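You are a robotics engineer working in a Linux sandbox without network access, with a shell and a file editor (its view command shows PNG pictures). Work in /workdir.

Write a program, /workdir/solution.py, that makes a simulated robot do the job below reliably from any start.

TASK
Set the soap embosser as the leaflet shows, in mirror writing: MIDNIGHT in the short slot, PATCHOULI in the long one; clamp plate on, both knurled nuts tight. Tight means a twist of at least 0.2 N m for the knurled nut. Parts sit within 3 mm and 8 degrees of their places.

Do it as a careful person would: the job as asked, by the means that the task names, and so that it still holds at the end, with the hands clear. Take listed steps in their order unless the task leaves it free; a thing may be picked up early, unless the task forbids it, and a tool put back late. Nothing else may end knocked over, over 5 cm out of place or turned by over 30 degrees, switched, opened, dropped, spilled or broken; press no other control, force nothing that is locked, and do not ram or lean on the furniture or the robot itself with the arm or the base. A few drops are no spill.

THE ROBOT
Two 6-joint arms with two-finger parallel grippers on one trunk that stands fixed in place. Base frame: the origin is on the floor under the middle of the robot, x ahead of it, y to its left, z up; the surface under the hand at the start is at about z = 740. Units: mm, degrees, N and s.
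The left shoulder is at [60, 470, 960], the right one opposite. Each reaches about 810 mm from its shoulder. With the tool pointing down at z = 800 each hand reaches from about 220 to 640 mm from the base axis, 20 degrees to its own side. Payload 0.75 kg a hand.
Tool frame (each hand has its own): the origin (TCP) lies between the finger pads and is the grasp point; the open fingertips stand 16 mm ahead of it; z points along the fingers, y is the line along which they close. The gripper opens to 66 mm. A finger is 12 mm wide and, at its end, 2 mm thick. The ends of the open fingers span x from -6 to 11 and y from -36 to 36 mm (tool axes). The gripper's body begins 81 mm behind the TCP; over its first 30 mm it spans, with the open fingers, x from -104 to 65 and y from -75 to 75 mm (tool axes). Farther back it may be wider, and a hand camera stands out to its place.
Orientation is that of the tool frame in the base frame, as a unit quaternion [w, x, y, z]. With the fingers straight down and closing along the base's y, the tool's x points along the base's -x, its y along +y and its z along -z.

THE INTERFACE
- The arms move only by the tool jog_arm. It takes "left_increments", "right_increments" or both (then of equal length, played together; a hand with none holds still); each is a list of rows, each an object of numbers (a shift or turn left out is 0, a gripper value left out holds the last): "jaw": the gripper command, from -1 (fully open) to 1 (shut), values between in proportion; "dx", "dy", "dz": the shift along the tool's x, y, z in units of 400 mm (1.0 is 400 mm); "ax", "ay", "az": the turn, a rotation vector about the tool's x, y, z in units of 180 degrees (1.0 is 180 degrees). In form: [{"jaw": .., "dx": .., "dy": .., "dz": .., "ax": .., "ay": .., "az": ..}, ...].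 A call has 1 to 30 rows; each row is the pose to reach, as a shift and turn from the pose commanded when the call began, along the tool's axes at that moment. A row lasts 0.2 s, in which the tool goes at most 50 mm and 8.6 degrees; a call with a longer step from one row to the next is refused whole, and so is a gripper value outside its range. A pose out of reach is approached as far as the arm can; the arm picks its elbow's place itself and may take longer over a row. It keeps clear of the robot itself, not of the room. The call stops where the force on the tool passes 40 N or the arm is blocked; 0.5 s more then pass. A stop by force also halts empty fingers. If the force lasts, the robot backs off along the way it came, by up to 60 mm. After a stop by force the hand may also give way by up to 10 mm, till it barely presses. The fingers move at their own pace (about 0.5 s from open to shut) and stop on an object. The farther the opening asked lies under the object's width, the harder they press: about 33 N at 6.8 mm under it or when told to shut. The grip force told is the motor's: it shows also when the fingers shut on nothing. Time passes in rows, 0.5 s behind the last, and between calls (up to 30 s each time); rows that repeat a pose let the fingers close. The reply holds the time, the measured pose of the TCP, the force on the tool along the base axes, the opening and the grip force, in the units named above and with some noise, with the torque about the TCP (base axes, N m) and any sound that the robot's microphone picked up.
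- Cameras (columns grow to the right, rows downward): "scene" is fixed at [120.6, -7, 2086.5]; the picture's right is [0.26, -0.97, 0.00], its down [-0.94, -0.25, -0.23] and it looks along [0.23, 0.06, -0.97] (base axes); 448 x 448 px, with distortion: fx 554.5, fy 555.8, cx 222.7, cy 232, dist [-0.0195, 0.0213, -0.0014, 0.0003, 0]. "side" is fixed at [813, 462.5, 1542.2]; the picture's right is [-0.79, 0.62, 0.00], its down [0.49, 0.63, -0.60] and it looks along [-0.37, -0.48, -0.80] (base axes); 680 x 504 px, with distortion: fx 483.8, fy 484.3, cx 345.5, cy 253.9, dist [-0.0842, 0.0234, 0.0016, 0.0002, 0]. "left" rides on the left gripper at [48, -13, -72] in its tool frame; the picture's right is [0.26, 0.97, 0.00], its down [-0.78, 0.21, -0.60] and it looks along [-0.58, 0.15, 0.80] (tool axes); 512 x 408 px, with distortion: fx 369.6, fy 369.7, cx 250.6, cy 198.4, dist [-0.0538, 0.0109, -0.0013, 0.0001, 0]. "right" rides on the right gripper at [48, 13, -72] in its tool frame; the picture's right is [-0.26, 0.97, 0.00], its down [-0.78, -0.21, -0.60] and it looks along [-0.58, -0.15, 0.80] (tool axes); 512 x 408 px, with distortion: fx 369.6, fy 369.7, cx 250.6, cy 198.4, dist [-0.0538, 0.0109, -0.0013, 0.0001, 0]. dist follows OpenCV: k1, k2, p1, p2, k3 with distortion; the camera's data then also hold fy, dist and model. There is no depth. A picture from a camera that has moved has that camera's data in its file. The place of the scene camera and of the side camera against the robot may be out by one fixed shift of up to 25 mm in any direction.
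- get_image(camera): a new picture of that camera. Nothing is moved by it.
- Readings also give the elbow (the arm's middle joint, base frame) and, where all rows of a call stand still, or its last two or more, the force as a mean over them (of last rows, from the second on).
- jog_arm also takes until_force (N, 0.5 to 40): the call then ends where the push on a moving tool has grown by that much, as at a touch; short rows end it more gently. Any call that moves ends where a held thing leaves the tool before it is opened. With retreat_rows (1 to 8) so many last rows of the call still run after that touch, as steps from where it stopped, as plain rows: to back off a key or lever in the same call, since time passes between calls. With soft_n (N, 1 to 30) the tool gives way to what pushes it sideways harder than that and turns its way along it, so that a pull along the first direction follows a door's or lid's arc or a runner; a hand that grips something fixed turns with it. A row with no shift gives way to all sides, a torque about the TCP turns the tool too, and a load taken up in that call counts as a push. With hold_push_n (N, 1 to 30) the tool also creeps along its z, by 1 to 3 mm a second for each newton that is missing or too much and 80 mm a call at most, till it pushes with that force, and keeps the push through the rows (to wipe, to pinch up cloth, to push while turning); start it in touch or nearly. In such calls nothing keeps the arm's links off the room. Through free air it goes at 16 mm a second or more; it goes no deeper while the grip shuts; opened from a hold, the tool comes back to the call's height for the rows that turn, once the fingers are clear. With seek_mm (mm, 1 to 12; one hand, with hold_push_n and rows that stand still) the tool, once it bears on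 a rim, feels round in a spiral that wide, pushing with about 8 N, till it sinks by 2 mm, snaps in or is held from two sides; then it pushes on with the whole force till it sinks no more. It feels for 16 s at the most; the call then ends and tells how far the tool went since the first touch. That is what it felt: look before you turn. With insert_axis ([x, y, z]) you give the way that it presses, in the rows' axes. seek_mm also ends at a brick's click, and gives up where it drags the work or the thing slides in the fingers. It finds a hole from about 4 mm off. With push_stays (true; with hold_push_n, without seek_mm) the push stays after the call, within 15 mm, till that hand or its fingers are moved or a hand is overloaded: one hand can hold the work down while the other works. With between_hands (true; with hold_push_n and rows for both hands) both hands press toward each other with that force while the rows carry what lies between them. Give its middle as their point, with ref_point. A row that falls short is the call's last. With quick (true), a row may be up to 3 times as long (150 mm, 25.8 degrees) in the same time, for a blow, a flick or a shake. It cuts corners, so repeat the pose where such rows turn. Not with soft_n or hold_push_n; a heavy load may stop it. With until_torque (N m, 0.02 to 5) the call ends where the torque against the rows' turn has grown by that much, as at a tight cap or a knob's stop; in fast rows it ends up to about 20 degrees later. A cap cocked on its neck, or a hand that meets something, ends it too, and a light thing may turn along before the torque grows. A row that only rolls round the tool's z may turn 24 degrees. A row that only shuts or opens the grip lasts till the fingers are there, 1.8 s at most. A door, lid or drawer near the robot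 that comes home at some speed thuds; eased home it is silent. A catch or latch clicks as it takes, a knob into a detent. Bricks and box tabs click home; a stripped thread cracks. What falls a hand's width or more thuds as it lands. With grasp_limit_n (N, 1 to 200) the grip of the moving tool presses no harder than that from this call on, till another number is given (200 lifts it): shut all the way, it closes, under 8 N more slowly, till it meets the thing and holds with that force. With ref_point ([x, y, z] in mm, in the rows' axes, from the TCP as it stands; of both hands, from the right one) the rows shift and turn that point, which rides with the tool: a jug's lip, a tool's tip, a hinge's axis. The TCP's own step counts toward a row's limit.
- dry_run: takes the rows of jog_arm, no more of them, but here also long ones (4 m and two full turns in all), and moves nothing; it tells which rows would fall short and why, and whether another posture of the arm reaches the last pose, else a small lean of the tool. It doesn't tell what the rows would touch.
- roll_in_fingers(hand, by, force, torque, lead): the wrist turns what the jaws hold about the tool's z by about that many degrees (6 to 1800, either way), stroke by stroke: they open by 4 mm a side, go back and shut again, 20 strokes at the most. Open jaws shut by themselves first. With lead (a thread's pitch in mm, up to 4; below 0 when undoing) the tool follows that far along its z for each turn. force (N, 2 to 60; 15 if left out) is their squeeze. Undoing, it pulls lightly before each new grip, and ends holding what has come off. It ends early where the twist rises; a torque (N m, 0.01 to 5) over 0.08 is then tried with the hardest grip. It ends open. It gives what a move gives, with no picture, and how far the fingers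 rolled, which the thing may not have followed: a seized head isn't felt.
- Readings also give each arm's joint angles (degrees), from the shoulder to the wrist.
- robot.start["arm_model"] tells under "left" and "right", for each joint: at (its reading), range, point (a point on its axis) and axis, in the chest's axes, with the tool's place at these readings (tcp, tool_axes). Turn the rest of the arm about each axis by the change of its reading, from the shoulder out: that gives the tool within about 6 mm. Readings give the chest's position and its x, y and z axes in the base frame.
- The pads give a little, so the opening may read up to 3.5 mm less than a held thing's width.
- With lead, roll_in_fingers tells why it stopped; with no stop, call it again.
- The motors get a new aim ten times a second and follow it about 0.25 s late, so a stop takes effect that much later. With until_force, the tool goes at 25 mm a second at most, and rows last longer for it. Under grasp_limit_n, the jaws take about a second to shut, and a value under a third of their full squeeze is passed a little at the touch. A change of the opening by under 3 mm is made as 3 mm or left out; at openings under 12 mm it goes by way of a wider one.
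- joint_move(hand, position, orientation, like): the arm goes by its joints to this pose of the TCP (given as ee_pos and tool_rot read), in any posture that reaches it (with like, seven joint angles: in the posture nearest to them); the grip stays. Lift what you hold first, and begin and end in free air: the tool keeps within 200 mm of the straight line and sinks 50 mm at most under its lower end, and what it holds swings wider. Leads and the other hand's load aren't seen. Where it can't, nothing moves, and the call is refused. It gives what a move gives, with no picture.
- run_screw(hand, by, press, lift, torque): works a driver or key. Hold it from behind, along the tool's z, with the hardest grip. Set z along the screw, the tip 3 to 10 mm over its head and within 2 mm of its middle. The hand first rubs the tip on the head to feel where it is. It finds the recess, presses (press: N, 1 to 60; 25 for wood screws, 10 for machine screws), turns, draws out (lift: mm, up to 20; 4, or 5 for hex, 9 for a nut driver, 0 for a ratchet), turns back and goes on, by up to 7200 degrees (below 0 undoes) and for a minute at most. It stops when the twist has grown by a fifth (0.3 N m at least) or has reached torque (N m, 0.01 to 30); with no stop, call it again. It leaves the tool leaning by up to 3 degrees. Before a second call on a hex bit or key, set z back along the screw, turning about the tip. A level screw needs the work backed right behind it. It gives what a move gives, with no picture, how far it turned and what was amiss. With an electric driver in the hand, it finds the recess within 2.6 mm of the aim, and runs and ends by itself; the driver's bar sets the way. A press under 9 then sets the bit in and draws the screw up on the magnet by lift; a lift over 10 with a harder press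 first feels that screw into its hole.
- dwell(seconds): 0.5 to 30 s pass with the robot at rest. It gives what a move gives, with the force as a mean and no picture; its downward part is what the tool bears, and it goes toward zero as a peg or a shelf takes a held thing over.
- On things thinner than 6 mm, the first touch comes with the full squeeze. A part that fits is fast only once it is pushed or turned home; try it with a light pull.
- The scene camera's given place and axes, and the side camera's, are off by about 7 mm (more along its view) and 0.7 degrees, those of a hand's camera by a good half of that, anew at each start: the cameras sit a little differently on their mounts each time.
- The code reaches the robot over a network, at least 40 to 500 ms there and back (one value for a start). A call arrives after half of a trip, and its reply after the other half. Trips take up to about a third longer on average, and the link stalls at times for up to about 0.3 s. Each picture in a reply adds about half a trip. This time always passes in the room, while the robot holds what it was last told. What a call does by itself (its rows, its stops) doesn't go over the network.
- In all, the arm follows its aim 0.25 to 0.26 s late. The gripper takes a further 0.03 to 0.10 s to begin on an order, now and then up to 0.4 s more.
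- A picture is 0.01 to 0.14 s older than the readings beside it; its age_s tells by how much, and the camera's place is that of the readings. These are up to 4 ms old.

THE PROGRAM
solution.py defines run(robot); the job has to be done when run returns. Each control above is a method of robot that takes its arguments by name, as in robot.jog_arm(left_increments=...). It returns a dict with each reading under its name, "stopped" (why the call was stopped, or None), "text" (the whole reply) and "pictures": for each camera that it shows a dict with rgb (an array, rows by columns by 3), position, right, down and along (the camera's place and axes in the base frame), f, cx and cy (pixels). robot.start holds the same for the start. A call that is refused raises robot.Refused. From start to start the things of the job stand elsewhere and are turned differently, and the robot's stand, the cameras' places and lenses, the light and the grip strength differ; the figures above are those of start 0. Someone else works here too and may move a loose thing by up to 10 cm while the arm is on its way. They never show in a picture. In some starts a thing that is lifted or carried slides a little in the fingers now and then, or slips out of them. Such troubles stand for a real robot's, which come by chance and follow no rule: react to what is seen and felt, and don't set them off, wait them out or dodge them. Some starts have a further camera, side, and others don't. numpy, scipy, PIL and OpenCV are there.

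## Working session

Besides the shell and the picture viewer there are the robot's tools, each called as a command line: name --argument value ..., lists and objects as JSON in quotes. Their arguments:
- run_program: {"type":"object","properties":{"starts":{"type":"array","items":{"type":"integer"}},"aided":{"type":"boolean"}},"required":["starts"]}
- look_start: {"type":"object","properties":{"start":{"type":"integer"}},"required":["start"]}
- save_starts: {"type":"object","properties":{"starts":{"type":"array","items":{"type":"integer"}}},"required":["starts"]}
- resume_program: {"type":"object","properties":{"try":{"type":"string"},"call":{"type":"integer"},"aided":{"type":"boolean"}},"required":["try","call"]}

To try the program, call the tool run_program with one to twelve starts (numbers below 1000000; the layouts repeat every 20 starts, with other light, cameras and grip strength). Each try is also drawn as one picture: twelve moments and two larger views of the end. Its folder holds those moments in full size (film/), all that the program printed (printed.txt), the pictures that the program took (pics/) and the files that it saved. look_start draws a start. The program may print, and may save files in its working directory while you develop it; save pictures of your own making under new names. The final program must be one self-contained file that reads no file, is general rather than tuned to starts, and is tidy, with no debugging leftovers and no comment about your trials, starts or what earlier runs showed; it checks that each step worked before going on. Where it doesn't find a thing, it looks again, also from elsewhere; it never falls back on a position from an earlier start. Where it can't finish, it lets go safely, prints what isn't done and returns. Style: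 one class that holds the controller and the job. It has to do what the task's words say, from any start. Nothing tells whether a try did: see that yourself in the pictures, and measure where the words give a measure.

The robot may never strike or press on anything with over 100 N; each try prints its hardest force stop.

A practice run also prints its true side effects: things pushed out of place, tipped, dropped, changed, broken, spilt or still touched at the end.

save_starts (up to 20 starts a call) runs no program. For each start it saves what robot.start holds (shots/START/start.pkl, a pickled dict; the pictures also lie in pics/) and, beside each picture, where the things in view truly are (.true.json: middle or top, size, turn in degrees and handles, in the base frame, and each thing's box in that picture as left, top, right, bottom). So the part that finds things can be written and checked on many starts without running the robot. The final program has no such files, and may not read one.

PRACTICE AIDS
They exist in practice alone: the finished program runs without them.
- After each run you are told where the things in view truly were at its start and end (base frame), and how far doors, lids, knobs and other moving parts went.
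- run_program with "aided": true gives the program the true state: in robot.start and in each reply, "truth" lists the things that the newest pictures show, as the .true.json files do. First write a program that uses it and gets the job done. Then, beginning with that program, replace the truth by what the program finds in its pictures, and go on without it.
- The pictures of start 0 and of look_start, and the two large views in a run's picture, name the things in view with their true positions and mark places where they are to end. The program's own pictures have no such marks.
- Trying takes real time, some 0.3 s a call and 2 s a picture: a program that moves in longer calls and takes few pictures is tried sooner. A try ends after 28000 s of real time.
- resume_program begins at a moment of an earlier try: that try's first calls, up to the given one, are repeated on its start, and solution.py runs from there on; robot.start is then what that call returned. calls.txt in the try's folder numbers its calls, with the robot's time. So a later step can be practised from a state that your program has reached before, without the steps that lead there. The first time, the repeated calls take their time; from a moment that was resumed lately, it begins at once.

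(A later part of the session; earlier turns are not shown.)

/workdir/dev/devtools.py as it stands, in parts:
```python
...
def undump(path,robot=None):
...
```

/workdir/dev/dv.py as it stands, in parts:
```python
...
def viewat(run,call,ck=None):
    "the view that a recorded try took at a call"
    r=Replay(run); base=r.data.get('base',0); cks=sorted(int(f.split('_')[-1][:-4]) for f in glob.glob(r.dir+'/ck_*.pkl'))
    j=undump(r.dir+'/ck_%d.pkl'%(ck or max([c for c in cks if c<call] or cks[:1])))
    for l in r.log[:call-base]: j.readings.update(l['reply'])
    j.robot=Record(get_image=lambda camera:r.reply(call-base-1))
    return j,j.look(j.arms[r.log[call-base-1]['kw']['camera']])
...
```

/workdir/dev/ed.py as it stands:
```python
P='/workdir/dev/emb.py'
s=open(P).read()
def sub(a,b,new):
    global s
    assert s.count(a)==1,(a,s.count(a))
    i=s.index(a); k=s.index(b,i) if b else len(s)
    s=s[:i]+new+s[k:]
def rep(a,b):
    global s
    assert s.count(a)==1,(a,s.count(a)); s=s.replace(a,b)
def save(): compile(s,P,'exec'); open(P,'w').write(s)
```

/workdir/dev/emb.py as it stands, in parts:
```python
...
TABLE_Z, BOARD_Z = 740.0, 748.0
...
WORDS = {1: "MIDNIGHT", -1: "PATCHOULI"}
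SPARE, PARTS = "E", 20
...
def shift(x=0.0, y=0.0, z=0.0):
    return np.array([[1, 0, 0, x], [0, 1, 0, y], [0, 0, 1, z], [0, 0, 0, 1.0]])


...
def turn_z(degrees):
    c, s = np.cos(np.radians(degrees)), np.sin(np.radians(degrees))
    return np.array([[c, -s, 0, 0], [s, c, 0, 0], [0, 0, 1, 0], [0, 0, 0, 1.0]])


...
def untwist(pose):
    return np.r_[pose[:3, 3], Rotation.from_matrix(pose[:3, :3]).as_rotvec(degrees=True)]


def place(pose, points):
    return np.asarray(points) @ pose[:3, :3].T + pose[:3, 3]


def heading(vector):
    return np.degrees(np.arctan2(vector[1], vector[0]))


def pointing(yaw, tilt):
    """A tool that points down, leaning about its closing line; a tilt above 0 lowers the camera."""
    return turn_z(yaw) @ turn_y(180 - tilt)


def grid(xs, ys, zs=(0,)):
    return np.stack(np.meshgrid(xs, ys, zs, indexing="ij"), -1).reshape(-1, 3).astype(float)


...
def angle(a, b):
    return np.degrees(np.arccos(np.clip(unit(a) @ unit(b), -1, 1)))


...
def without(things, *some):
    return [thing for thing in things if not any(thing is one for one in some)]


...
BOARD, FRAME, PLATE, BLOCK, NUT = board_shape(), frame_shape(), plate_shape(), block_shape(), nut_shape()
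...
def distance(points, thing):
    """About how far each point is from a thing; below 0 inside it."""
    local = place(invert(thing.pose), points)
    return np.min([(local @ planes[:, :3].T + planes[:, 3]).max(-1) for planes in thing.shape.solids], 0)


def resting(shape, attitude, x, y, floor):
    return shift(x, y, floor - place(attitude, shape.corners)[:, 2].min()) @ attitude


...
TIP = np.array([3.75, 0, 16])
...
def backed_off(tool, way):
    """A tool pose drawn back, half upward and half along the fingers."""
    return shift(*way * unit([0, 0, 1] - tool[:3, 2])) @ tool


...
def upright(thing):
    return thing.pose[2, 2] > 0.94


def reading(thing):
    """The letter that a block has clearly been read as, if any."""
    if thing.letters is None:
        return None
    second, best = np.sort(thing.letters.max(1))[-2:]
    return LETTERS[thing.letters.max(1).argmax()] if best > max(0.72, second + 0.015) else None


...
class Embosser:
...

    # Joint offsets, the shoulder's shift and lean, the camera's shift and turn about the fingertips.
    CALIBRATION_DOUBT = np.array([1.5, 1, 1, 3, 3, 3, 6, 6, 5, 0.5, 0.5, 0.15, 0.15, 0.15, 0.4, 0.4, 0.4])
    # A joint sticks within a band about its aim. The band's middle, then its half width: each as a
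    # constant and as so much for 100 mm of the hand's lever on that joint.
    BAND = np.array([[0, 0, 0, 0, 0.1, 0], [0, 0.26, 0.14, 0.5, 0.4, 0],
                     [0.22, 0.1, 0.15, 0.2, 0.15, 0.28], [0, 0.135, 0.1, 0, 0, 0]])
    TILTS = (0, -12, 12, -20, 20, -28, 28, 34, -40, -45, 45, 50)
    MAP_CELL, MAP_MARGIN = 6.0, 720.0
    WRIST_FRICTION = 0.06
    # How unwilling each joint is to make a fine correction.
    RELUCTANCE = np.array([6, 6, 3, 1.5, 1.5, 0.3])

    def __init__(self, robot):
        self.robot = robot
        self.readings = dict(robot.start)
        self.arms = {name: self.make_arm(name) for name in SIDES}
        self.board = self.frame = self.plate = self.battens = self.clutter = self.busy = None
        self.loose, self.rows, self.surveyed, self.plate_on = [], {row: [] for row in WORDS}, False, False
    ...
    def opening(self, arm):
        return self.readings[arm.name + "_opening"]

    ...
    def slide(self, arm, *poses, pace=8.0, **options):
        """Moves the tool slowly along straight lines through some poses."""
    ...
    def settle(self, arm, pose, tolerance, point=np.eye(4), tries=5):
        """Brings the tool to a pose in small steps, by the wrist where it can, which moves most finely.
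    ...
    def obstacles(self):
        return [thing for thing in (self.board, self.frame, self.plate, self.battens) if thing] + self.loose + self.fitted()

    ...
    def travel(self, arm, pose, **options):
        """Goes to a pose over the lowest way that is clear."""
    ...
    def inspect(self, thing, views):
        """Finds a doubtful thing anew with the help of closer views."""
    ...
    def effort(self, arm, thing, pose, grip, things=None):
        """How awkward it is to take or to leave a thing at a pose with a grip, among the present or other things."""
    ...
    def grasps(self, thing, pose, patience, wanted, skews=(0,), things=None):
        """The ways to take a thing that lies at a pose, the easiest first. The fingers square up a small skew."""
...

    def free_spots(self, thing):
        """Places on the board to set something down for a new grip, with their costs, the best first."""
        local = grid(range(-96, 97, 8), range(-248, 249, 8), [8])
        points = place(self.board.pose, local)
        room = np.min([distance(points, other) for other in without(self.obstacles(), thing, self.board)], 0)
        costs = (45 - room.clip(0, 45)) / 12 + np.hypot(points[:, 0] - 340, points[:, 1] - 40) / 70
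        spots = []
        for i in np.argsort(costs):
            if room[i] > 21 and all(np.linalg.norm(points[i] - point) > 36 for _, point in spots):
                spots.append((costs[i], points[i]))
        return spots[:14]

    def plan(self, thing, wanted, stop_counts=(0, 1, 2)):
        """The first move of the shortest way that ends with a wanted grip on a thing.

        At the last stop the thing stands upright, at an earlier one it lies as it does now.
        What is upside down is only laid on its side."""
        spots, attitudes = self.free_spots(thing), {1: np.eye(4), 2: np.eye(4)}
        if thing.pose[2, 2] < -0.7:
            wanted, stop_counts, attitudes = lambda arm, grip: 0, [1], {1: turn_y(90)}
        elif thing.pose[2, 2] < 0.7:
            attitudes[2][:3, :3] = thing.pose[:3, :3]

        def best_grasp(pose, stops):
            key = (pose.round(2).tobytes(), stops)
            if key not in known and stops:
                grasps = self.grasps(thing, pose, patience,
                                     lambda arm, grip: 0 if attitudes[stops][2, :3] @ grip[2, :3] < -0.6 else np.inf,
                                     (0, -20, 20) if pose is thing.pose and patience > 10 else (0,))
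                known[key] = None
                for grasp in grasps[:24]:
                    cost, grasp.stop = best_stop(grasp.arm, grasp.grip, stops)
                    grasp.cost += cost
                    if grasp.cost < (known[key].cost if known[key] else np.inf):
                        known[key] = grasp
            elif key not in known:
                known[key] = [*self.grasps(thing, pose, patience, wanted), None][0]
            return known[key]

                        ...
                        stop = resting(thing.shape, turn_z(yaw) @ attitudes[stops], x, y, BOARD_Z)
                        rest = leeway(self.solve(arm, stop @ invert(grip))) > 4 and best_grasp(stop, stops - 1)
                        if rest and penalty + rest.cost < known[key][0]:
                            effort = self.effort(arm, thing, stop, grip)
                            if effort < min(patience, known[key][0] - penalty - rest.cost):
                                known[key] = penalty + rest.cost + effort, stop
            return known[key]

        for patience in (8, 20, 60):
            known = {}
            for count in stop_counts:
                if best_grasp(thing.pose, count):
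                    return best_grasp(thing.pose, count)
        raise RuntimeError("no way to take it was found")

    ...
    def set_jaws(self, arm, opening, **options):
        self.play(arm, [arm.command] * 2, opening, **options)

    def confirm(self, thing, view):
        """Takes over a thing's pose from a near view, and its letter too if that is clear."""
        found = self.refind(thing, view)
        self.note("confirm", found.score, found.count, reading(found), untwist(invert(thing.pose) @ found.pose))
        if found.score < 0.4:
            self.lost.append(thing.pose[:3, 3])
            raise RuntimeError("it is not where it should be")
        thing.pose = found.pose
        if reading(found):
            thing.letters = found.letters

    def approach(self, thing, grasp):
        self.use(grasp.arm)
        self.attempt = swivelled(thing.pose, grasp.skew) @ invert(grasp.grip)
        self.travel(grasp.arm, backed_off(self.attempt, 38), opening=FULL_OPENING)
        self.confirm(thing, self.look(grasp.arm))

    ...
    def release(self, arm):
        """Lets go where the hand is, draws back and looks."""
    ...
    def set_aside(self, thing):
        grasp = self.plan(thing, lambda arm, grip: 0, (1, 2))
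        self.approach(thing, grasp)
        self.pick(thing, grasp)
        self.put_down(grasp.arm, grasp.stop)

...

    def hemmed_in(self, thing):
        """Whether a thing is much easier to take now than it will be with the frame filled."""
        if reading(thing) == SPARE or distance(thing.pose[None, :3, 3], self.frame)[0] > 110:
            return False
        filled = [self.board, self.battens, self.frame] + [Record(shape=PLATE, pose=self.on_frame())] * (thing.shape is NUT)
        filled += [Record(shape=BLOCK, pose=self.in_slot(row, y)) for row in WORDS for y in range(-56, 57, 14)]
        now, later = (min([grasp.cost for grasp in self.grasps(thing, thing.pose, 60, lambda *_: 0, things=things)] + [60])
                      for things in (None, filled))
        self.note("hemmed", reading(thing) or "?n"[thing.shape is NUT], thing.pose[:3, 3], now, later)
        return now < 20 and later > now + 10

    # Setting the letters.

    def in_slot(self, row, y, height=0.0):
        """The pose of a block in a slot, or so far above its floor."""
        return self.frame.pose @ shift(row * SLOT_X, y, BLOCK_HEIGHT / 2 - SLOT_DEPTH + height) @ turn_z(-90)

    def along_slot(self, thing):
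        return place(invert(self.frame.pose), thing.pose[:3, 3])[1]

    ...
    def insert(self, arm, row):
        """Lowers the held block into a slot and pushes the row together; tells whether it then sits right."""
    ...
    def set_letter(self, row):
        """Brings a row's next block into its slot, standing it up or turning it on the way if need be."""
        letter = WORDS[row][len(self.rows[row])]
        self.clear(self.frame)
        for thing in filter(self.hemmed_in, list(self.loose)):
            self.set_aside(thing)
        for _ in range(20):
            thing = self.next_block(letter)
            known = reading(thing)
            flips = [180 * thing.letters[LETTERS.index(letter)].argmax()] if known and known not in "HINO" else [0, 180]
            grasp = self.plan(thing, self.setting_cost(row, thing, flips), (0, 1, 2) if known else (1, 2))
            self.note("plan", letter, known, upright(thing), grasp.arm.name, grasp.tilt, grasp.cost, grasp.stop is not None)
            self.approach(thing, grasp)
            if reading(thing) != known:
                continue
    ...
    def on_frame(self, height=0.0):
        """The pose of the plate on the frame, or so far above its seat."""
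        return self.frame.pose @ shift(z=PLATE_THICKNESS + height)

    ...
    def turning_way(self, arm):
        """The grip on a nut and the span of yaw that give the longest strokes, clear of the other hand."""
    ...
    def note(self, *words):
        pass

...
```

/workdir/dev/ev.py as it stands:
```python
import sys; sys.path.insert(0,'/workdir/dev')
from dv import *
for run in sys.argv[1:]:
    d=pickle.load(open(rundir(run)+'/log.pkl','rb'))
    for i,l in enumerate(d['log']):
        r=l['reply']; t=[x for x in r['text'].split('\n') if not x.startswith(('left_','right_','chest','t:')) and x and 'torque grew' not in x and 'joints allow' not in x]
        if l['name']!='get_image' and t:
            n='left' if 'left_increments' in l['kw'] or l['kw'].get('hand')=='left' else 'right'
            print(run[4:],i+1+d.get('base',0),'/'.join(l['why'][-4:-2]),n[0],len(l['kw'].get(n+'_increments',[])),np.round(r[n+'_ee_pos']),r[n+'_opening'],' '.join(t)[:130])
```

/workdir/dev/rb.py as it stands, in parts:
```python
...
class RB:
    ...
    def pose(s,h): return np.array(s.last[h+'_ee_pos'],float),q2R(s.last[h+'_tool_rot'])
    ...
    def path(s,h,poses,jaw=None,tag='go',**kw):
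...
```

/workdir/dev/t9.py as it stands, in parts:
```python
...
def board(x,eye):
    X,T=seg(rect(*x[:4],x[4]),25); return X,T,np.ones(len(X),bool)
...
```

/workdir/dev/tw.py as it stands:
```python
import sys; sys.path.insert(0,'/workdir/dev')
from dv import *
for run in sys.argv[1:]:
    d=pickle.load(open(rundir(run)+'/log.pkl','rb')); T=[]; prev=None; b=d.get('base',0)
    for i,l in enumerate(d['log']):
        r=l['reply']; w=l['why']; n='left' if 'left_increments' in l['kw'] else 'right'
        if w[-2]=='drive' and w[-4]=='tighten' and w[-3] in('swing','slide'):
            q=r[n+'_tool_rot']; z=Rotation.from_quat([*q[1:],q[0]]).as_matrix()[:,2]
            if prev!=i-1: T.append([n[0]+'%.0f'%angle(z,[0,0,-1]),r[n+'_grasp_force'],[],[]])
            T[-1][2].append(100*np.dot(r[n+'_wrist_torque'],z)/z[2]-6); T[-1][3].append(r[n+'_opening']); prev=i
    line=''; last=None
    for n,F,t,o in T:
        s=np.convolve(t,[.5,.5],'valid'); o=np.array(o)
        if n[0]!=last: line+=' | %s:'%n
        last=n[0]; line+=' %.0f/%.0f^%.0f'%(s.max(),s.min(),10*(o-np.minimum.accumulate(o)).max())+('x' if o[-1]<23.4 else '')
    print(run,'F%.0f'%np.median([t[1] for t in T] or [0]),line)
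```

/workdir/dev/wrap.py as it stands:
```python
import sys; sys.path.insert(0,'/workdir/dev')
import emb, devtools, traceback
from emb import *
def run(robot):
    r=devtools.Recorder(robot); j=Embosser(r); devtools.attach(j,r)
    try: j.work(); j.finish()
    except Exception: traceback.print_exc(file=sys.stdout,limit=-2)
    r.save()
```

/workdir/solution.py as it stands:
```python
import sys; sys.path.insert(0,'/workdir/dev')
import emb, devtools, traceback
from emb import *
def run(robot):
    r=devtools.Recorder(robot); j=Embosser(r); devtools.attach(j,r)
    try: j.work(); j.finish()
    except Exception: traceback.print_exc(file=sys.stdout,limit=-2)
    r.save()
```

```bash
cd /workdir; export OMP_NUM_THREADS=1; sed -n '/^def pointing/,+3p;/^def resting/,+5p;/    def inspect/,/    def survey/p' dev/emb.py | grep -v '^$'; cat > e.py <<'E'
import sys; sys.path.insert(0,'dev')
from ed import rep,sub,save
rep('''        if reading(found):
            thing.letters = found.letters
''','''        if reading(found):
            thing.letters = np.maximum(thing.letters, found.letters) if reading(thing) else found.letters
''')
sub('''    def free_spots(self, thing):''','''        At the last stop''','''    def free_spots(self, thing, away, least_room=21):
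        """Places on the board to set something down, with their costs, the best first.

        They lie as nearly as may be so far away from where the hands pass things to each other."""
        points = place(self.board.pose, grid(range(-104, 105, 8), range(-248, 249, 8), [8]))
        room = np.min([distance(points, other) for other in without(self.obstacles(), thing, self.board)], 0)
        costs = (45 - room.clip(0, 45)) / 12 + abs(np.hypot(points[:, 0] - 340, points[:, 1] - 40) - away) / 70
        costs += abs(place(invert(self.board.pose), points)[:, 0]) > 100
        spots = []
        for i in np.argsort(costs):
            if room[i] > least_room and all(np.linalg.norm(points[i] - point) > 36 for _, point in spots):
                spots.append((costs[i], points[i]))
        return spots[:14]

    def plan(self, thing, wanted, stop_counts=(0, 1, 2), away=0):
        """The first move of the shortest way that ends with a wanted grip on a thing.

''')
rep('''        spots, attitudes = self.free_spots(thing), {1: np.eye(4), 2: np.eye(4)}''','''        attitudes = {1: np.eye(4), 2: np.eye(4)}''')
rep('''        elif thing.pose[2, 2] < 0.7:
            attitudes''','''        elif not upright(thing):
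            attitudes''')
rep('''        for patience in (8, 20, 60):
            known = {}
''','''        for patience, least_room in ((8, 21), (20, 21), (20, 17), (60, 17)):
            known, spots = {}, self.free_spots(thing, away, least_room)
''')
rep('''grasp = self.plan(thing, lambda arm, grip: 0, (1, 2))''','''grasp = self.plan(thing, lambda arm, grip: 0, (1, 2), self.ASIDE)''')
rep('''    WRIST_FRICTION = 0.06
''','''    ASIDE = 260.0
    WRIST_FRICTION = 0.06
''')
sub('''    def hemmed_in(self, thing):''','''    # Setting the letters.''','''    def haul(self, thing):
        """Pinches a thing at the edge of reach however it lies, carries it closer and finds it there anew."""
        pinches, lowest = [], place(thing.pose, thing.shape.corners)[:, 2].min()
        for arm, turn, tilt, short in product(self.arms.values(), (-10, 0, 10), range(28, 50, 3), (0, 2, 4, 6)):
            yaw = heading(thing.pose[:3, 3] - arm.shoulder[:3, 3]) + turn
            tip = shift(*thing.pose[:2, 3], lowest + 5) @ turn_z(yaw) @ shift(x=-short)
            grip = invert(tip @ pointing(0, tilt) @ shift(*-TIP)) @ thing.pose
            pinches.append(Record(arm=arm, grip=grip, skew=0, cost=self.effort(arm, thing, thing.pose, grip) + short / 2))
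        pinch = min(pinches, key=lambda pinch: pinch.cost)
        arm, attitude = pinch.arm, shift(*-thing.pose[:3, 3]) @ thing.pose
        stops = [(penalty, resting(thing.shape, turn_z(yaw) @ attitude, x, y, BOARD_Z + 1))
                 for penalty, (x, y, _) in self.free_spots(thing, self.ASIDE, 28) for yaw in range(-90, 91, 15)]
        cost, stop = min([(penalty + self.effort(arm, thing, stop, pinch.grip), stop) for penalty, stop in stops],
                         key=lambda option: option[0], default=(np.inf, None))
        self.note("haul", arm.name, pinch.cost, cost, untwist(pinch.grip))
        if pinch.cost + cost > 40:
            return
        self.approach(thing, pinch)
        tool = thing.pose @ invert(pinch.grip)
        self.slide(arm, backed_off(tool, 20), opening=2 * thing.shape.radius + 8)
        self.slide(arm, tool)
        self.settle(arm, tool, [1.2, 2, 1.2, 2, 2, 2], shift(*TIP), 3)
        self.note("at", untwist(invert(tool) @ self.tool(arm)))
        self.set_jaws(arm, 0)
        if self.opening(arm) < 8:
            raise RuntimeError("the fingers did not close on it")
        arm.held, arm.source, arm.grip = thing, thing.pose, invert(self.tool(arm)) @ thing.pose
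        self.slide(arm, shift(z=45) @ tool, pace=15)
        self.travel(arm, shift(z=35) @ stop @ invert(arm.grip))
        self.slide(arm, stop @ invert(arm.grip), pace=6, free=False)
        self.release(arm)
        self.attempt = None
        vars(thing).update(vars(self.inspect(thing, [])))

    def bring_within_reach(self, thing):
        """Moves a thing that no proper grip reaches, or that will be much harder to take with the frame filled."""
        filled = [self.board, self.battens, self.frame]
        filled += [Record(shape=BLOCK, pose=self.in_slot(row, y)) for row in WORDS for y in range(-56, 57, 14)]
        filled += [Record(shape=PLATE, pose=self.on_frame())] * (thing.shape is NUT)

        def least_cost(skews, things=None):
            return min([60] + [grasp.cost for grasp in self.grasps(thing, thing.pose, 60, lambda *_: 0, skews, things)])

        skews, now = (0,), least_cost((0,))
        if now > 20:
            skews, now = self.SKEWS, least_cost(self.SKEWS)
        self.note("hemmed", reading(thing) or "?n"[thing.shape is NUT], thing.pose[:3, 3], now)
        if now > 40:
            self.haul(thing)
        elif distance(thing.pose[None, :3, 3], self.frame)[0] < 110 and least_cost(skews, filled) > now + 10:
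            self.set_aside(thing)

''')
rep('''        for thing in filter(self.hemmed_in, list(self.loose)):
            self.set_aside(thing)
''','''        for thing in list(self.loose):
            if reading(thing) != SPARE and thing.pose[0, 3] > self.frame.pose[0, 3]:
                self.bring_within_reach(thing)
''')
rep('''(0, -20, 20) if pose is thing.pose''','''self.SKEWS if pose is thing.pose''')
rep('''    MAP_CELL, MAP''','''    SKEWS = (0, -20, 20)
    MAP_CELL, MAP''')
save()
E
python3 e.py; cat > t.py <<'E'
import sys; sys.path.insert(0,'dev')
from dv import *
print(pointing(0,30).round(2)[:3,:3])
for d in sorted(glob.glob('runs/02[34]*')+glob.glob('runs/01[46]*')):
    cks=sorted(int(f.split('_')[-1][:-4]) for f in glob.glob(d+'/ck_*.pkl'))
    for c in cks[:3]:
        try: j=undump(d+'/ck_%d.pkl'%c)
        except Exception as e: continue
        if j.loose: print(d[5:].replace('start',''),''.join(reading(t) or '?n'[t.shape is NUT] for t in j.loose).count('E'),end='; '); break
E
python3 t.py 2>&1 | cut -c1-900
```

```text
def pointing(yaw, tilt):
    """A tool that points down, leaning about its closing line; a tilt above 0 lowers the camera."""
    return turn_z(yaw) @ turn_y(180 - tilt)
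def resting(shape, attitude, x, y, floor):
    return shift(x, y, floor - place(attitude, shape.corners)[:, 2].min()) @ attitude
# The hand in tool axes. A finger's sections give z, its span in x and its span outward from the opening.
    def inspect(self, thing, views):
        """Finds a doubtful thing anew with the help of closer views."""
        point = thing.pose[:3, 3]
        wishes = [(0.3, 0.3, 1), (-0.3, -0.3, 1)]
        if thing.shape is BLOCK and not upright(thing):
            wishes[0] = thing.pose[:3, 2] + [0, 0, 0.8]
        return self.find_at(thing.shape, point, views + self.close_views(point, wishes),
                            without(self.obstacles(), thing))
    def survey(self, views):
[[-0.87  0.    0.5 ]
 [ 0.    1.    0.  ]
 [-0.5   0.   -0.87]]
014_1 1; 014_10 1; 014_5 1; 014_6 1; 016_0 1; 016_11 1; 016_12 1; 016_14 1; 016_16 1; 016_18 1; 016_2 1; 016_4 1; 016_8 1; 016_9 1; 023_14 1; 023_16 1; 023_17 1; 023_2 1; 023_3 1; 023_9 1; 024_26 1; 024_27 1; 024_29 1; 024_31 1; 024_33 1; 024_35 1; 024_39 1; 
```

```bash
cd /workdir; export OMP_NUM_THREADS=1; cat > t.py <<'E'
import sys,time; sys.path.insert(0,'dev')
from dv import *
class Stop(Exception): pass
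for run,ck in (('024_start39',83),('024_start29',90),('024_start31',None)):
    ck=ck or sorted(int(f.split('_')[-1][:-4]) for f in glob.glob('runs/'+run+'/ck_*.pkl'))[1]
    j=undump('/workdir/runs/%s/ck_%d.pkl'%(run,ck)); j.note=lambda *a:print('  ',*[np.round(x,1) if not isinstance(x,str) else x for x in a])
    def ap(t,g): print('   approach',g.arm.name,getattr(g,'tilt',''),round(g.cost,1),getattr(g,'stop',None) is not None and g.stop[:3,3].round()); raise Stop
    j.approach=ap; t0=time.time()
    for t in j.loose:
        if reading(t)!='E' and t.pose[0,3]>j.frame.pose[0,3]+40:
            try: j.bring_within_reach(t)
            except Stop: pass
    print(run,round(time.time()-t0,1))
j=undump('/workdir/runs/024_start29/ck_%d.pkl'%sorted(int(f.split('_')[-1][:-4]) for f in glob.glob('runs/024_start29/ck_*.pkl'))[-1])
n=[t for t in j.loose if t.shape is NUT and t.pose[0,3]>600][0]; arm=j.arms['right']; way=j.turning_way(arm)
g=j.plan(n,lambda hand,grip:0 if hand is arm and angle(grip[:3,2],way.grip[:3,2])<4 else np.inf,(1,2)); print(g.arm.name,g.tilt,g.cost,g.stop.round(2)[:3,2:].T)
E
python3 t.py 2>&1 | cut -c1-150
```

```text
   hemmed A [595.8 220.3 754.3] 0.1
   hemmed H [596.2 306.4 754.4] 0.0
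   hemmed T [559.5  60.2 761.9] 0.5
   hemmed ? [617.5  15.  747.2] 60
   haul left 9.5 1.1 [  2.1  -0.   14.3 -40.7 -46.  -17.7]
   approach left  9.5 False
   hemmed U [593.5 -46.8 754. ] 2.9
   hemmed ? [603.6 126.2 749.3] 1.1
024_start39 0.4
   hemmed n [621.7  40.5 755.5] 6.0
   approach left 45 11.4 [ 459. -131.  756.]
   hemmed O [644.6  96.9 753.8] 4.3
   approach left -45 6.4 [512. 212. 762.]
   hemmed M [620.6 -33.3 761.9] 2.7
   hemmed ? [665.8 259.3 748. ] 1.0
   hemmed n [ 632.1 -223.5  752.6] 1.3
024_start29 1.2
   hemmed A [596.2 199.5 761.8] 0.1
   hemmed T [613.6  72.7 762.1] 4.5
   approach left -45 5.8 [535. 223. 762.]
   hemmed H [610.2 165.7 762.2] 0.2
   hemmed D [606.1 271.6 762.3] 0.1
   hemmed O [619.6  40.8 762.1] 4.0
   approach left -45 5.3 [535. 223. 762.]
   hemmed P [ 620.3 -104.5  762. ] 3.7
   hemmed ? [639.6 114.4 747.3] 9.9
   hemmed L [ 602.7 -193.7  761.8] 0.2
024_start31 1.2
right 20 8.221836123078518 [[  0.35   0.59   0.73]
 [413.3   37.46 759.79]]
```

```bash
cd /workdir; cp dev/wrap.py solution.py
```

```text
(no output)
```

run_program --starts '[39,29,21,33]'

```text
start 39: the program ran to its end; ended at 2515 s after 1300 calls; force stops 0; side effects: none; picture: runs/027_start39/film.png
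truly, at the start (base frame, mm): clamp plate middle [392.0, 56.0, 762.0], turned -90.0 degrees; letter m block middle [477.0, -188.0, 762.0], turned 143.0 degrees; letter i block middle [319.0, 210.0, 754.0], turned 151.0 degrees; letter d block middle [506.0, 236.0, 762.0], turned 80.0 degrees; letter n block middle [535.0, -243.0, 747.0], turned 96.0 degrees; letter i block middle [450.0, 272.0, 762.0], turned -96.0 degrees; letter g block middle [381.0, 231.0, 762.0], turned 100.0 degrees; letter h block middle [601.0, 129.0, 749.0], turned 75.0 degrees; letter t block middle [557.0, 62.0, 762.0], turned -148.0 degrees; letter p block middle [403.0, -209.0, 762.0], turned 80.0 degrees; letter a block middle [592.0, 222.0, 754.0], turned -161.0 degrees; letter t block middle [299.0, -71.0, 747.0], turned -150.0 degrees; letter c block middle [535.0, 205.0, 762.0], turned 91.0 degrees; letter h block middle [592.0, 309.0, 754.0], turned 144.0 degrees; letter o block middle [338.0, 53.0, 762.0], turned -180.0 degrees; letter u block middle [592.0, -45.0, 754.0], turned -83.0 degrees
truly, at the end (base frame, mm): clamp plate middle [487.0, 62.0, 764.0], turned -100.0 degrees; letter m block middle [494.0, 10.0, 770.0], turned -101.0 degrees; letter i block middle [497.0, 24.0, 770.0], turned 79.0 degrees; letter d block middle [499.0, 38.0, 770.0], turned -101.0 degrees; letter n block middle [502.0, 51.0, 770.0], turned 80.0 degrees; letter i block middle [504.0, 65.0, 770.0], turned 79.0 degrees; letter g block middle [507.0, 79.0, 770.0], turned -100.0 degrees; letter h block middle [471.0, 64.0, 770.0], turned -101.0 degrees; letter t block middle [512.0, 106.0, 770.0], turned -101.0 degrees; letter p block middle [461.0, 9.0, 770.0], turned -101.0 degrees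; letter a block middle [464.0, 23.0, 770.0], turned -101.0 degrees; letter t block middle [466.0, 37.0, 770.0], turned -101.0 degrees; letter c block middle [469.0, 50.0, 770.0], turned -101.0 degrees; letter h block middle [510.0, 92.0, 770.0], turned 80.0 degrees; letter o block middle [474.0, 77.0, 770.0], turned -101.0 degrees; letter u block middle [476.0, 91.0, 770.0], turned -101.0 degrees
Trouble with tightening the right nut: the nut is not on its stud.
The embosser is set.

start 29: the program ran to its end; ended at 2400 s after 1346 calls; force stops 0; side effects: none; picture: runs/027_start29/film.png
truly, at the start (base frame, mm): clamp plate middle [442.0, 56.0, 762.0], turned -90.0 degrees; letter m block middle [616.0, -28.0, 762.0], turned 50.0 degrees; letter i block middle [396.0, 202.0, 762.0], turned 126.0 degrees; letter d block middle [552.0, 209.0, 762.0], turned 172.0 degrees; letter n block middle [413.0, -183.0, 762.0], turned 25.0 degrees; letter i block middle [365.0, -71.0, 747.0], turned -177.0 degrees; letter g block middle [581.0, 311.0, 762.0], turned 55.0 degrees; letter h block middle [656.0, 265.0, 748.0], turned 104.0 degrees; letter t block middle [443.0, 223.0, 762.0], turned -149.0 degrees; letter p block middle [504.0, -207.0, 762.0], turned -145.0 degrees; letter a block middle [421.0, 300.0, 762.0], turned 43.0 degrees; letter t block middle [364.0, -160.0, 754.0], turned 70.0 degrees; letter c block middle [398.0, 249.0, 762.0], turned 126.0 degrees; letter h block middle [493.0, 261.0, 762.0], turned 12.0 degrees; letter o block middle [638.0, 103.0, 754.0], turned -176.0 degrees; letter u block middle [452.0, -234.0, 754.0], turned 0.0 degrees
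truly, at the end (base frame, mm): clamp plate middle [540.0, 61.0, 764.0], turned -98.0 degrees; letter m block middle [550.0, 10.0, 770.0], turned -98.0 degrees; letter i block middle [552.0, 25.0, 770.0], turned 83.0 degrees; letter d block middle [554.0, 38.0, 770.0], turned -97.0 degrees; letter n block middle [556.0, 52.0, 770.0], turned -97.0 degrees; letter i block middle [532.0, 119.0, 770.0], turned -97.0 degrees; letter g block middle [559.0, 80.0, 770.0], turned -98.0 degrees; letter h block middle [525.0, 64.0, 770.0], turned -97.0 degrees; letter t block middle [563.0, 107.0, 770.0], turned -98.0 degrees; letter p block middle [518.0, 8.0, 770.0], turned -98.0 degrees; letter a block middle [520.0, 22.0, 770.0], turned -97.0 degrees; letter t block middle [521.0, 36.0, 770.0], turned -97.0 degrees; letter c block middle [523.0, 50.0, 770.0], turned -97.0 degrees; letter h block middle [561.0, 93.0, 770.0], turned -98.0 degrees; letter o block middle [527.0, 77.0, 770.0], turned 83.0 degrees; letter u block middle [529.0, 91.0, 770.0], turned -98.0 degrees
Trouble with putting on the right nut: it is not where it should be.
The embosser is set.

start 21: the program ran to its end; ended at 2306 s after 1397 calls; force stops 0; side effects: none; picture: runs/027_start21/film.png
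truly, at the start (base frame, mm): clamp plate middle [392.0, 106.0, 762.0], turned -90.0 degrees; letter m block middle [370.0, -79.0, 762.0], turned 105.0 degrees; letter i block middle [315.0, 70.0, 747.0], turned -85.0 degrees; letter d block middle [448.0, 173.0, 762.0], turned -4.0 degrees; letter n block middle [528.0, -39.0, 762.0], turned 30.0 degrees; letter i block middle [393.0, 305.0, 762.0], turned 145.0 degrees; letter g block middle [432.0, 274.0, 762.0], turned -67.0 degrees; letter h block middle [567.0, -5.0, 762.0], turned -109.0 degrees; letter t block middle [382.0, -45.0, 762.0], turned -180.0 degrees; letter p block middle [558.0, 95.0, 762.0], turned -90.0 degrees; letter a block middle [475.0, 259.0, 762.0], turned 153.0 degrees; letter t block middle [402.0, -194.0, 754.0], turned 20.0 degrees; letter c block middle [346.0, 354.0, 762.0], turned -145.0 degrees; letter h block middle [592.0, 220.0, 754.0], turned -39.0 degrees; letter o block middle [337.0, -11.0, 762.0], turned -139.0 degrees; letter u block middle [337.0, -151.0, 762.0], turned -116.0 degrees
truly, at the end (base frame, mm): clamp plate middle [499.0, 110.0, 764.0], turned -97.0 degrees; letter m block middle [509.0, 59.0, 770.0], turned -97.0 degrees; letter i block middle [516.0, 114.0, 770.0], turned -97.0 degrees; letter d block middle [513.0, 87.0, 770.0], turned -97.0 degrees; letter n block middle [515.0, 100.0, 770.0], turned 83.0 degrees; letter i block middle [511.0, 73.0, 770.0], turned 83.0 degrees; letter g block middle [518.0, 128.0, 770.0], turned -97.0 degrees; letter h block middle [484.0, 111.0, 770.0], turned 83.0 degrees; letter t block middle [480.0, 84.0, 770.0], turned -97.0 degrees; letter p block middle [476.0, 56.0, 770.0], turned -97.0 degrees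; letter a block middle [478.0, 70.0, 770.0], turned -97.0 degrees; letter t block middle [521.0, 156.0, 770.0], turned -98.0 degrees; letter c block middle [482.0, 97.0, 770.0], turned -97.0 degrees; letter h block middle [520.0, 142.0, 770.0], turned -98.0 degrees; letter o block middle [485.0, 125.0, 770.0], turned -97.0 degrees; letter u block middle [487.0, 139.0, 770.0], turned -98.0 degrees
Trouble with letter 7 of PATCHOULI: no block with that letter was found.
The embosser is set.

start 33: the program ran to its end; ended at 2771 s after 1367 calls; force stops 0; side effects: none; picture: runs/027_start33/film.png
truly, at the start (base frame, mm): clamp plate middle [392.0, 6.0, 762.0], turned -90.0 degrees; letter m block middle [562.0, -193.0, 762.0], turned -96.0 degrees; letter i block middle [387.0, 283.0, 762.0], turned 92.0 degrees; letter d block middle [590.0, 166.0, 754.0], turned -179.0 degrees; letter n block middle [566.0, -16.0, 762.0], turned 109.0 degrees; letter i block middle [315.0, 101.0, 754.0], turned 71.0 degrees; letter g block middle [540.0, 208.0, 762.0], turned 66.0 degrees; letter h block middle [594.0, 211.0, 754.0], turned 158.0 degrees; letter t block middle [315.0, -215.0, 754.0], turned 24.0 degrees; letter p block middle [466.0, -265.0, 762.0], turned -135.0 degrees; letter a block middle [377.0, 197.0, 762.0], turned 157.0 degrees; letter t block middle [580.0, -296.0, 747.0], turned -76.0 degrees; letter c block middle [563.0, 36.0, 762.0], turned 173.0 degrees; letter h block middle [345.0, 280.0, 762.0], turned -81.0 degrees; letter o block middle [296.0, 0.0, 748.0], turned 75.0 degrees; letter u block middle [550.0, -226.0, 762.0], turned -108.0 degrees
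truly, at the end (base frame, mm): clamp plate middle [505.0, 13.0, 764.0], turned -100.0 degrees; letter m block middle [512.0, -39.0, 770.0], turned -100.0 degrees; letter i block middle [498.0, 69.0, 770.0], turned -100.0 degrees; letter d block middle [517.0, -11.0, 770.0], turned -100.0 degrees; letter n block middle [519.0, 2.0, 770.0], turned -100.0 degrees; letter i block middle [522.0, 16.0, 770.0], turned -100.0 degrees; letter g block middle [524.0, 29.0, 770.0], turned -100.0 degrees; letter h block middle [526.0, 43.0, 770.0], turned 80.0 degrees; letter t block middle [529.0, 57.0, 770.0], turned -100.0 degrees; letter p block middle [479.0, -40.0, 770.0], turned -100.0 degrees; letter a block middle [482.0, -27.0, 770.0], turned -100.0 degrees; letter t block middle [484.0, -13.0, 770.0], turned -100.0 degrees; letter c block middle [487.0, 0.0, 770.0], turned -100.0 degrees; letter h block middle [489.0, 14.0, 770.0], turned 80.0 degrees; letter o block middle [491.0, 28.0, 770.0], turned 80.0 degrees; letter u block middle [493.0, 41.0, 770.0], turned -100.0 degrees
Trouble with putting on the left nut: it is not where it should be.
Trouble with tightening the right nut: the nut is not on its stud.
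The embosser is set.
```

```bash
cd /workdir; export OMP_NUM_THREADS=1; python3 dev/tw.py 027_start39 027_start29 027_start21 027_start33 2>&1 | cut -c1-260 | head -40; python3 dev/ev.py 027_start39 027_start29 027_start21 027_start33 2>&1 | cut -c1-150 | head -20; sed -n '/    def around_nut/,/    # The job/p' dev/emb.py | grep -v '^$' | head -125
```

```text
027_start39 F27  | r13: 24/5^4x 18/2^7 26/6^7 24/4^7 | l5: 33/9^5 30/1^5 | r13: 28/3^5 26/4^7 | l5: 33/13^5 32/9^5
027_start29 F33  | r31: 35/7^5 32/14^5 | l7: 33/6^7 31/8^7 | r29: 33/3^6 35/0^5 | l8: 35/11^5 33/11^5
027_start21 F33  | r24: 33/2^8 25/3^5 | l4: 31/7^8 31/7^5 | r22: 33/3^8 32/-2^5 | l4: 30/6^3x 27/2^3x
027_start33 F32  | r3: 34/8^4x 35/9^4 | l3: 32/2^4 27/-2^8 | r3: 36/11^4 33/4^4x 30/6^4x | l2: 26/1^4 29/3^4
start39 915 tighten/slide r 3 [499. -36. 787.] 0.0 stopped in row 3 (right hand): the held thing left the tool; the commanded pose is now the measured
    def around_nut(self, arm, yaw):
        return arm.nut.pose @ shift(z=0.7) @ turn_z(yaw) @ invert(arm.nut.way.grip)
    def sight_nut(self, arm):
        """Looks where the nut under a hand stands by now."""
        nut, view, steps = arm.nut, self.look(arm), np.arange(-16, 16.1, 0.4)
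        guess, = search_edges(NUT, [nut.pose], grid(steps, steps), [view], [], 1)
        found = max((fit(NUT, pose, [view], [1.5, 1.5, 1.5, 0.5, 0.5, 0.01], (6, 4, 3, 2))
                     for pose in (guess, nut.pose)), key=lambda found: found.score)
        self.note("nut", arm.name, found.score, found.pose[:3, 3] - nut.seat)
        if found.score < 0.4:
            raise RuntimeError("the nut is not on its stud")
        nut.pose = shift(*found.pose[:3, 3] - nut.pose[:3, 3]) @ nut.pose
    def stays_on(self, arm, views):
        """Whether a hand's nut is on its stud, by the views at hand or else by closer ones."""
        middle = self.on_stud(arm, 3)[:3, 3]
        for closer in (False, True):
            seeing = self.close_views(middle, [(-0.5, 0, 1), (0.3, 0, 1)]) if closer else self.views_of(middle, views)
            found = max((judge(fit(NUT, self.on_stud(arm, height), seeing, [1.5, 1.5, 1, 1, 1, 0.01], (5, 3, 2)), seeing)
                         for height in (0, 3, 6)), key=lambda found: found.merit)
            self.note("stays", arm.name, found.score, found.merit, found.pose[:3, 3] - middle)
            if found.merit > 0.45 and np.hypot(*found.pose[:2, 3] - middle[:2]) < 3.5:
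                arm.nut.pose = shift(*found.pose[:3, 3] - middle) @ self.on_stud(arm, 3)
                return True
        return False
    def reach_nut(self, arm, yaw):
        """Brings the open hand round its nut."""
        if apart(self.tool(arm), self.around_nut(arm, yaw)) < 12:
            self.set_jaws(arm, NUT.width + 12)
            self.swing(arm, yaw)
        else:
            self.travel(arm, backed_off(self.around_nut(arm, yaw), 30), opening=NUT.width + 14)
            self.sight_nut(arm)
            self.slide(arm, self.around_nut(arm, yaw))
    def grip_nut(self, arm, yaw):
        self.reach_nut(arm, yaw)
        self.sight_nut(arm)
        self.settle(arm, self.around_nut(arm, yaw), [1.3, 1.5, 1.5, 1.5, 1.5, 6], arm.nut.way.grip, 3)
        self.set_jaws(arm, 0)
        if abs(self.opening(arm) - NUT.width + 1) > 2.5:
            raise RuntimeError("the fingers missed the nut")
    def swing(self, arm, yaw, drift=(0, 0, 0), pace=19.5, **options):
        """Turns a hand to a yaw about the axis on which it holds its nut; tells whether it got there."""
        if not arm.in_step:
            self.resync(arm)
        grip = arm.nut.way.grip
        axis = self.tool(arm) @ grip
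        turn = (yaw - heading((invert(arm.nut.pose) @ axis)[:, 0]) + 180) % 360 - 180
        poses = [shift(*share * np.array(drift)) @ axis @ turn_z(share * turn) @ invert(grip)
                 for share in np.linspace(0, 1, 2 + int(abs(turn) / 7.7))[1:]]
        return abs(turn) < 1 or self.drive(arm, [self.solve(arm, pose) for pose in poses], pace, False, **options)
    def twist_felt(self, arm):
        """The twist on a hand's nut, by the torque in the wrist's last joint."""
        along = self.reported(arm.name)[:3, 2]
        return along @ self.readings[arm.name + "_wrist_torque"] / along[2] - self.WRIST_FRICTION
    @staticmethod
    def way_back(nut):
        """The shift that draws a frame back that has crept under the turning."""
        crept = (nut.pose[:3, 3] - nut.seat) * [1, 1, 0]
        return (crept.clip(-2, 2) - crept).clip(-6, 6)
    def stroke(self, arm):
        """Turns the nut on by one stroke; tells whether it ran freely."""
        nut = arm.nut
        self.grip_nut(arm, nut.way.first)
        free = self.swing(arm, nut.way.last, self.way_back(nut), until_torque=0.14)
        self.note("stroke", free, self.opening(arm), 100 * self.twist_felt(arm), self.readings["stopped"])
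        self.set_jaws(arm, NUT.width + 12)
        return free
    def tighten(self, arm):
        """Turns the nut in small steps; gives the twist at which the pads ride over its knurls, 0 if it follows them."""
        nut, twists, openings = arm.nut, [], []
        first = min(nut.way.first, nut.way.middle + 24)
        self.grip_nut(arm, first)
        axis = shift(*self.way_back(nut)) @ self.tool(arm) @ nut.way.grip
        for turn in np.arange(4, min(49, first - nut.way.last + 5), 4):
            self.slide(arm, axis @ turn_z(-turn) @ invert(nut.way.grip), free=False)
            twists.append(self.twist_felt(arm))
            openings.append(self.opening(arm))
            if openings[-1] < NUT.width - 1.6:
                break
        self.note("tighten", self.opening(arm), 0, 100 * np.array(twists))
        self.set_jaws(arm, NUT.width + 12)
        twists = np.convolve(twists, [0.5, 0.5], "valid")
        ridden = np.ptp(twists) > 0.15 or max(openings - np.minimum.accumulate(openings)) > 0.45
        return ridden * (twists.max() - min(0, twists.min()))
    def screw_down(self, arm, helper):
        """Runs a nut down and tightens it, while the other hand steadies the frame by the other nut."""
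        nut, twists = arm.nut, []
        self.grip_nut(helper, helper.nut.way.middle)
        for _ in range(int(15 * 360 / (nut.way.first - nut.way.last))):
            if not nut.twist and self.stroke(arm):
                continue
            nut.twist = self.tighten(arm)
            if nut.twist:
                twists.append(nut.twist)
                if len(twists) >= (2 if max(twists) > 1.4 * TIGHT else 3 if max(twists) > TIGHT else 7):
                    break
        for hand in (arm, helper):
            self.set_jaws(hand, NUT.width + 12)
        if max(twists, default=0) < TIGHT:
            raise RuntimeError("the nut did not get tight")
        if nut.pose[2, 3] > nut.seat[2] + 3.5:
            raise RuntimeError("the nut has jammed above the plate")
        self.rounds += 1
    # The job.
```

```bash
cd /workdir; export OMP_NUM_THREADS=1; for r in 027_start39 027_start33 027_start29 027_start21; do echo $r; grep -B5 "TROUBLE" runs/$r/notes.txt | grep -v hemmed | cut -c1-130; done | head -42; grep -A3 "haul" runs/027_start39/notes.txt | cut -c1-120 | head; cat dev/tw.py | head -20 | cut -c1-200
```

```text
027_start39
893 nut right 0.64 [-5.9 1.7 0.5]
897 stroke False 24.40 -21.10 stopped in row 9 (right hand): the torque grew by the amount asked; the commanded pose is now the me
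902 nut right 0.69 [-5.1 1.9 -0.1]
915 tighten 0.00 0 [9.4 15.6 22.1 26.3 12.6 16.8 3.5 6.6 6.8 16.0 -2.2]
920 nut right 0.30 [-10.6 -10.0 -0.6]
920 TROUBLE the nut is not on its stud
027_start33
781 at [-0.5 0.5 -0.5 -0.1 0.1 -0.1]
784 grip 24.80 0.42 49 [-0.6 -0.0 -0.3 -0.0 0.4 0.0]
784 slid 0.65 [-2.2 0.0 0.6 -0.1 -1.3 0.1]
786 grip 24.80 0.69 49 [0.1 0.0 -0.2 -0.1 -0.2 0.1]
792 confirm 0.22 57 None [-1.6 4.1 -1.7 2.6 0.2 -2.3]
792 TROUBLE it is not where it should be
--
1187 CHECK tightening the right nut
1190 nut left 0.67 [12.3 7.7 1.5]
1195 nut right 0.62 [-5.7 7.1 -0.8]
1211 tighten 24.80 0 [23.5 24.3 18.0 10.8 10.8 26.0 28.4 28.7 38.0 33.2 33.3 33.2]
1215 nut right 0.40 [-14.6 8.9 -0.7]
1215 TROUBLE the nut is not on its stud
027_start29
745 grip 25.00 0.44 41 [0.2 -0.0 0.2 0.0 -0.6 -0.1]
745 slid 0.43 [-0.0 -0.0 0.6 0.0 -0.5 -0.1]
747 grip 25.00 0.48 42 [0.0 -0.0 -0.1 0.0 -0.4 -0.1]
747 slid 0.52 [-0.5 -0.1 0.5 0.1 -0.5 -0.1]
755 confirm 0.19 58 None [-1.0 0.4 -1.1 -0.8 0.0 0.7]
755 TROUBLE it is not where it should be
027_start21
620 grip 12.80 0.46 36 [-0.1 -0.0 -0.0 0.1 -0.2 0.0]
620 slid 0.60 [1.0 -0.0 1.0 0.1 0.2 -0.0]
626 confirm 0.68 55 None [-0.0 -0.3 -1.3 -0.3 -0.1 -0.4]
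626 plan U None False right 50 6.39 True
629 confirm 0.65 68 L [-0.1 1.2 -3.6 -0.9 0.3 0.1]
629 TROUBLE no block with that letter was found
82 haul left 11.14 1.14 [2.0 0.0 14.1 -41.1 -47.0 -17.9]
85 confirm 0.69 58 None [-0.1 0.3 0.1 -1.4 -0.2 0.1]
87 at [0.0 0.1 -0.4 0.0 -0.2 -0.0]
99 hemmed U [593.5 -46.9 754.0] 2.90
import sys; sys.path.insert(0,'/workdir/dev')
from dv import *
for run in sys.argv[1:]:
    d=pickle.load(open(rundir(run)+'/log.pkl','rb')); T=[]; prev=None; b=d.get('base',0)
    for i,l in enumerate(d['log']):
        r=l['reply']; w=l['why']; n='left' if 'left_increments' in l['kw'] else 'right'
        if w[-2]=='drive' and w[-4]=='tighten' and w[-3] in('swing','slide'):
            q=r[n+'_tool_rot']; z=Rotation.from_quat([*q[1:],q[0]]).as_matrix()[:,2]
            if prev!=i-1: T.append([n[0]+'%.0f'%angle(z,[0,0,-1]),r[n+'_grasp_force'],[],[]])
            T[-1][2].append(100*np.dot(r[n+'_wrist_torque'],z)/z[2]-6); T[-1][3].append(r[n+'_opening']); prev=i
    line=''; last=None
    for n,F,t,o in T:
        s=np.convolve(t,[.5,.5],'valid'); o=np.array(o)
        if n[0]!=last: line+=' | %s:'%n
        last=n[0]; line+=' %.0f/%.0f^%.0f'%(s.max(),s.min(),10*(o-np.minimum.accumulate(o)).max())+('x' if o[-1]<23.4 else '')
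    print(run,'F%.0f'%np.median([t[1] for t in T] or [0]),line)
```

View /workdir/runs/027_start39/film.png

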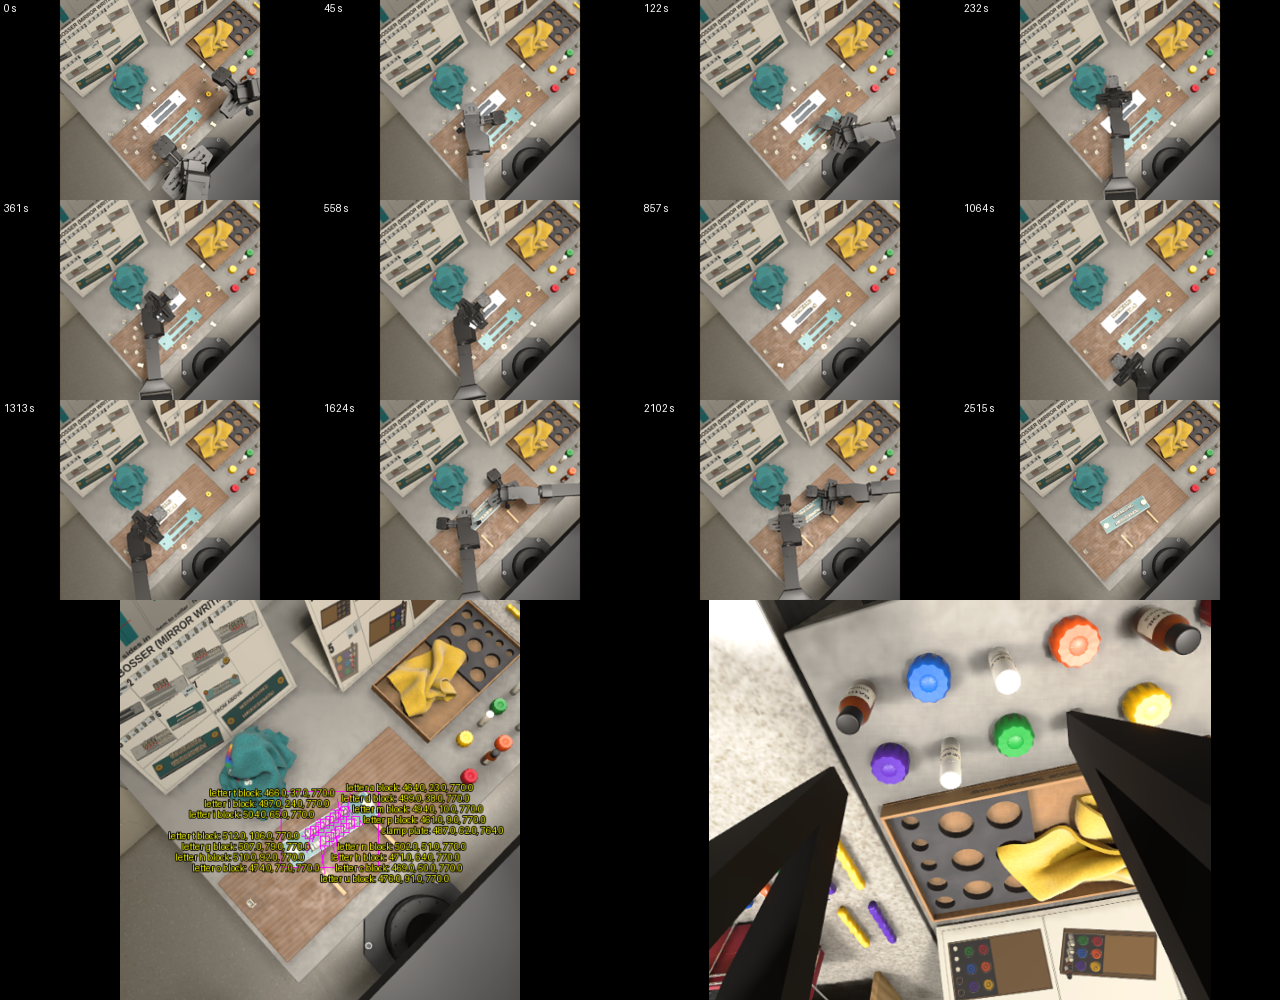

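```bash
cd /workdir; ls runs/027_start39/film | tr '\n' ' '; python3 -c "
import cv2,numpy as np
a=cv2.imread('runs/027_start39/film.png'); print(a.shape)
b=cv2.imread('runs/027_start33/film.png')
c=cv2.imread('start0/pics/000_scene.png')
ims=[cv2.resize(a[770:900,255:385],None,fx=4,fy=4,interpolation=cv2.INTER_CUBIC),cv2.resize(b[600:1000,120:520],(520,520),interpolation=cv2.INTER_CUBIC)]
cv2.imwrite('v/a.png',np.hstack(ims))"
```

```text
00_0s.png 01_45s.png 02_122s.png 03_232s.png 04_361s.png 05_558s.png 06_857s.png 07_1064s.png 08_1313s.png 09_1624s.png 10_2102s.png 11_2515s.png (1000, 1280, 3)
```

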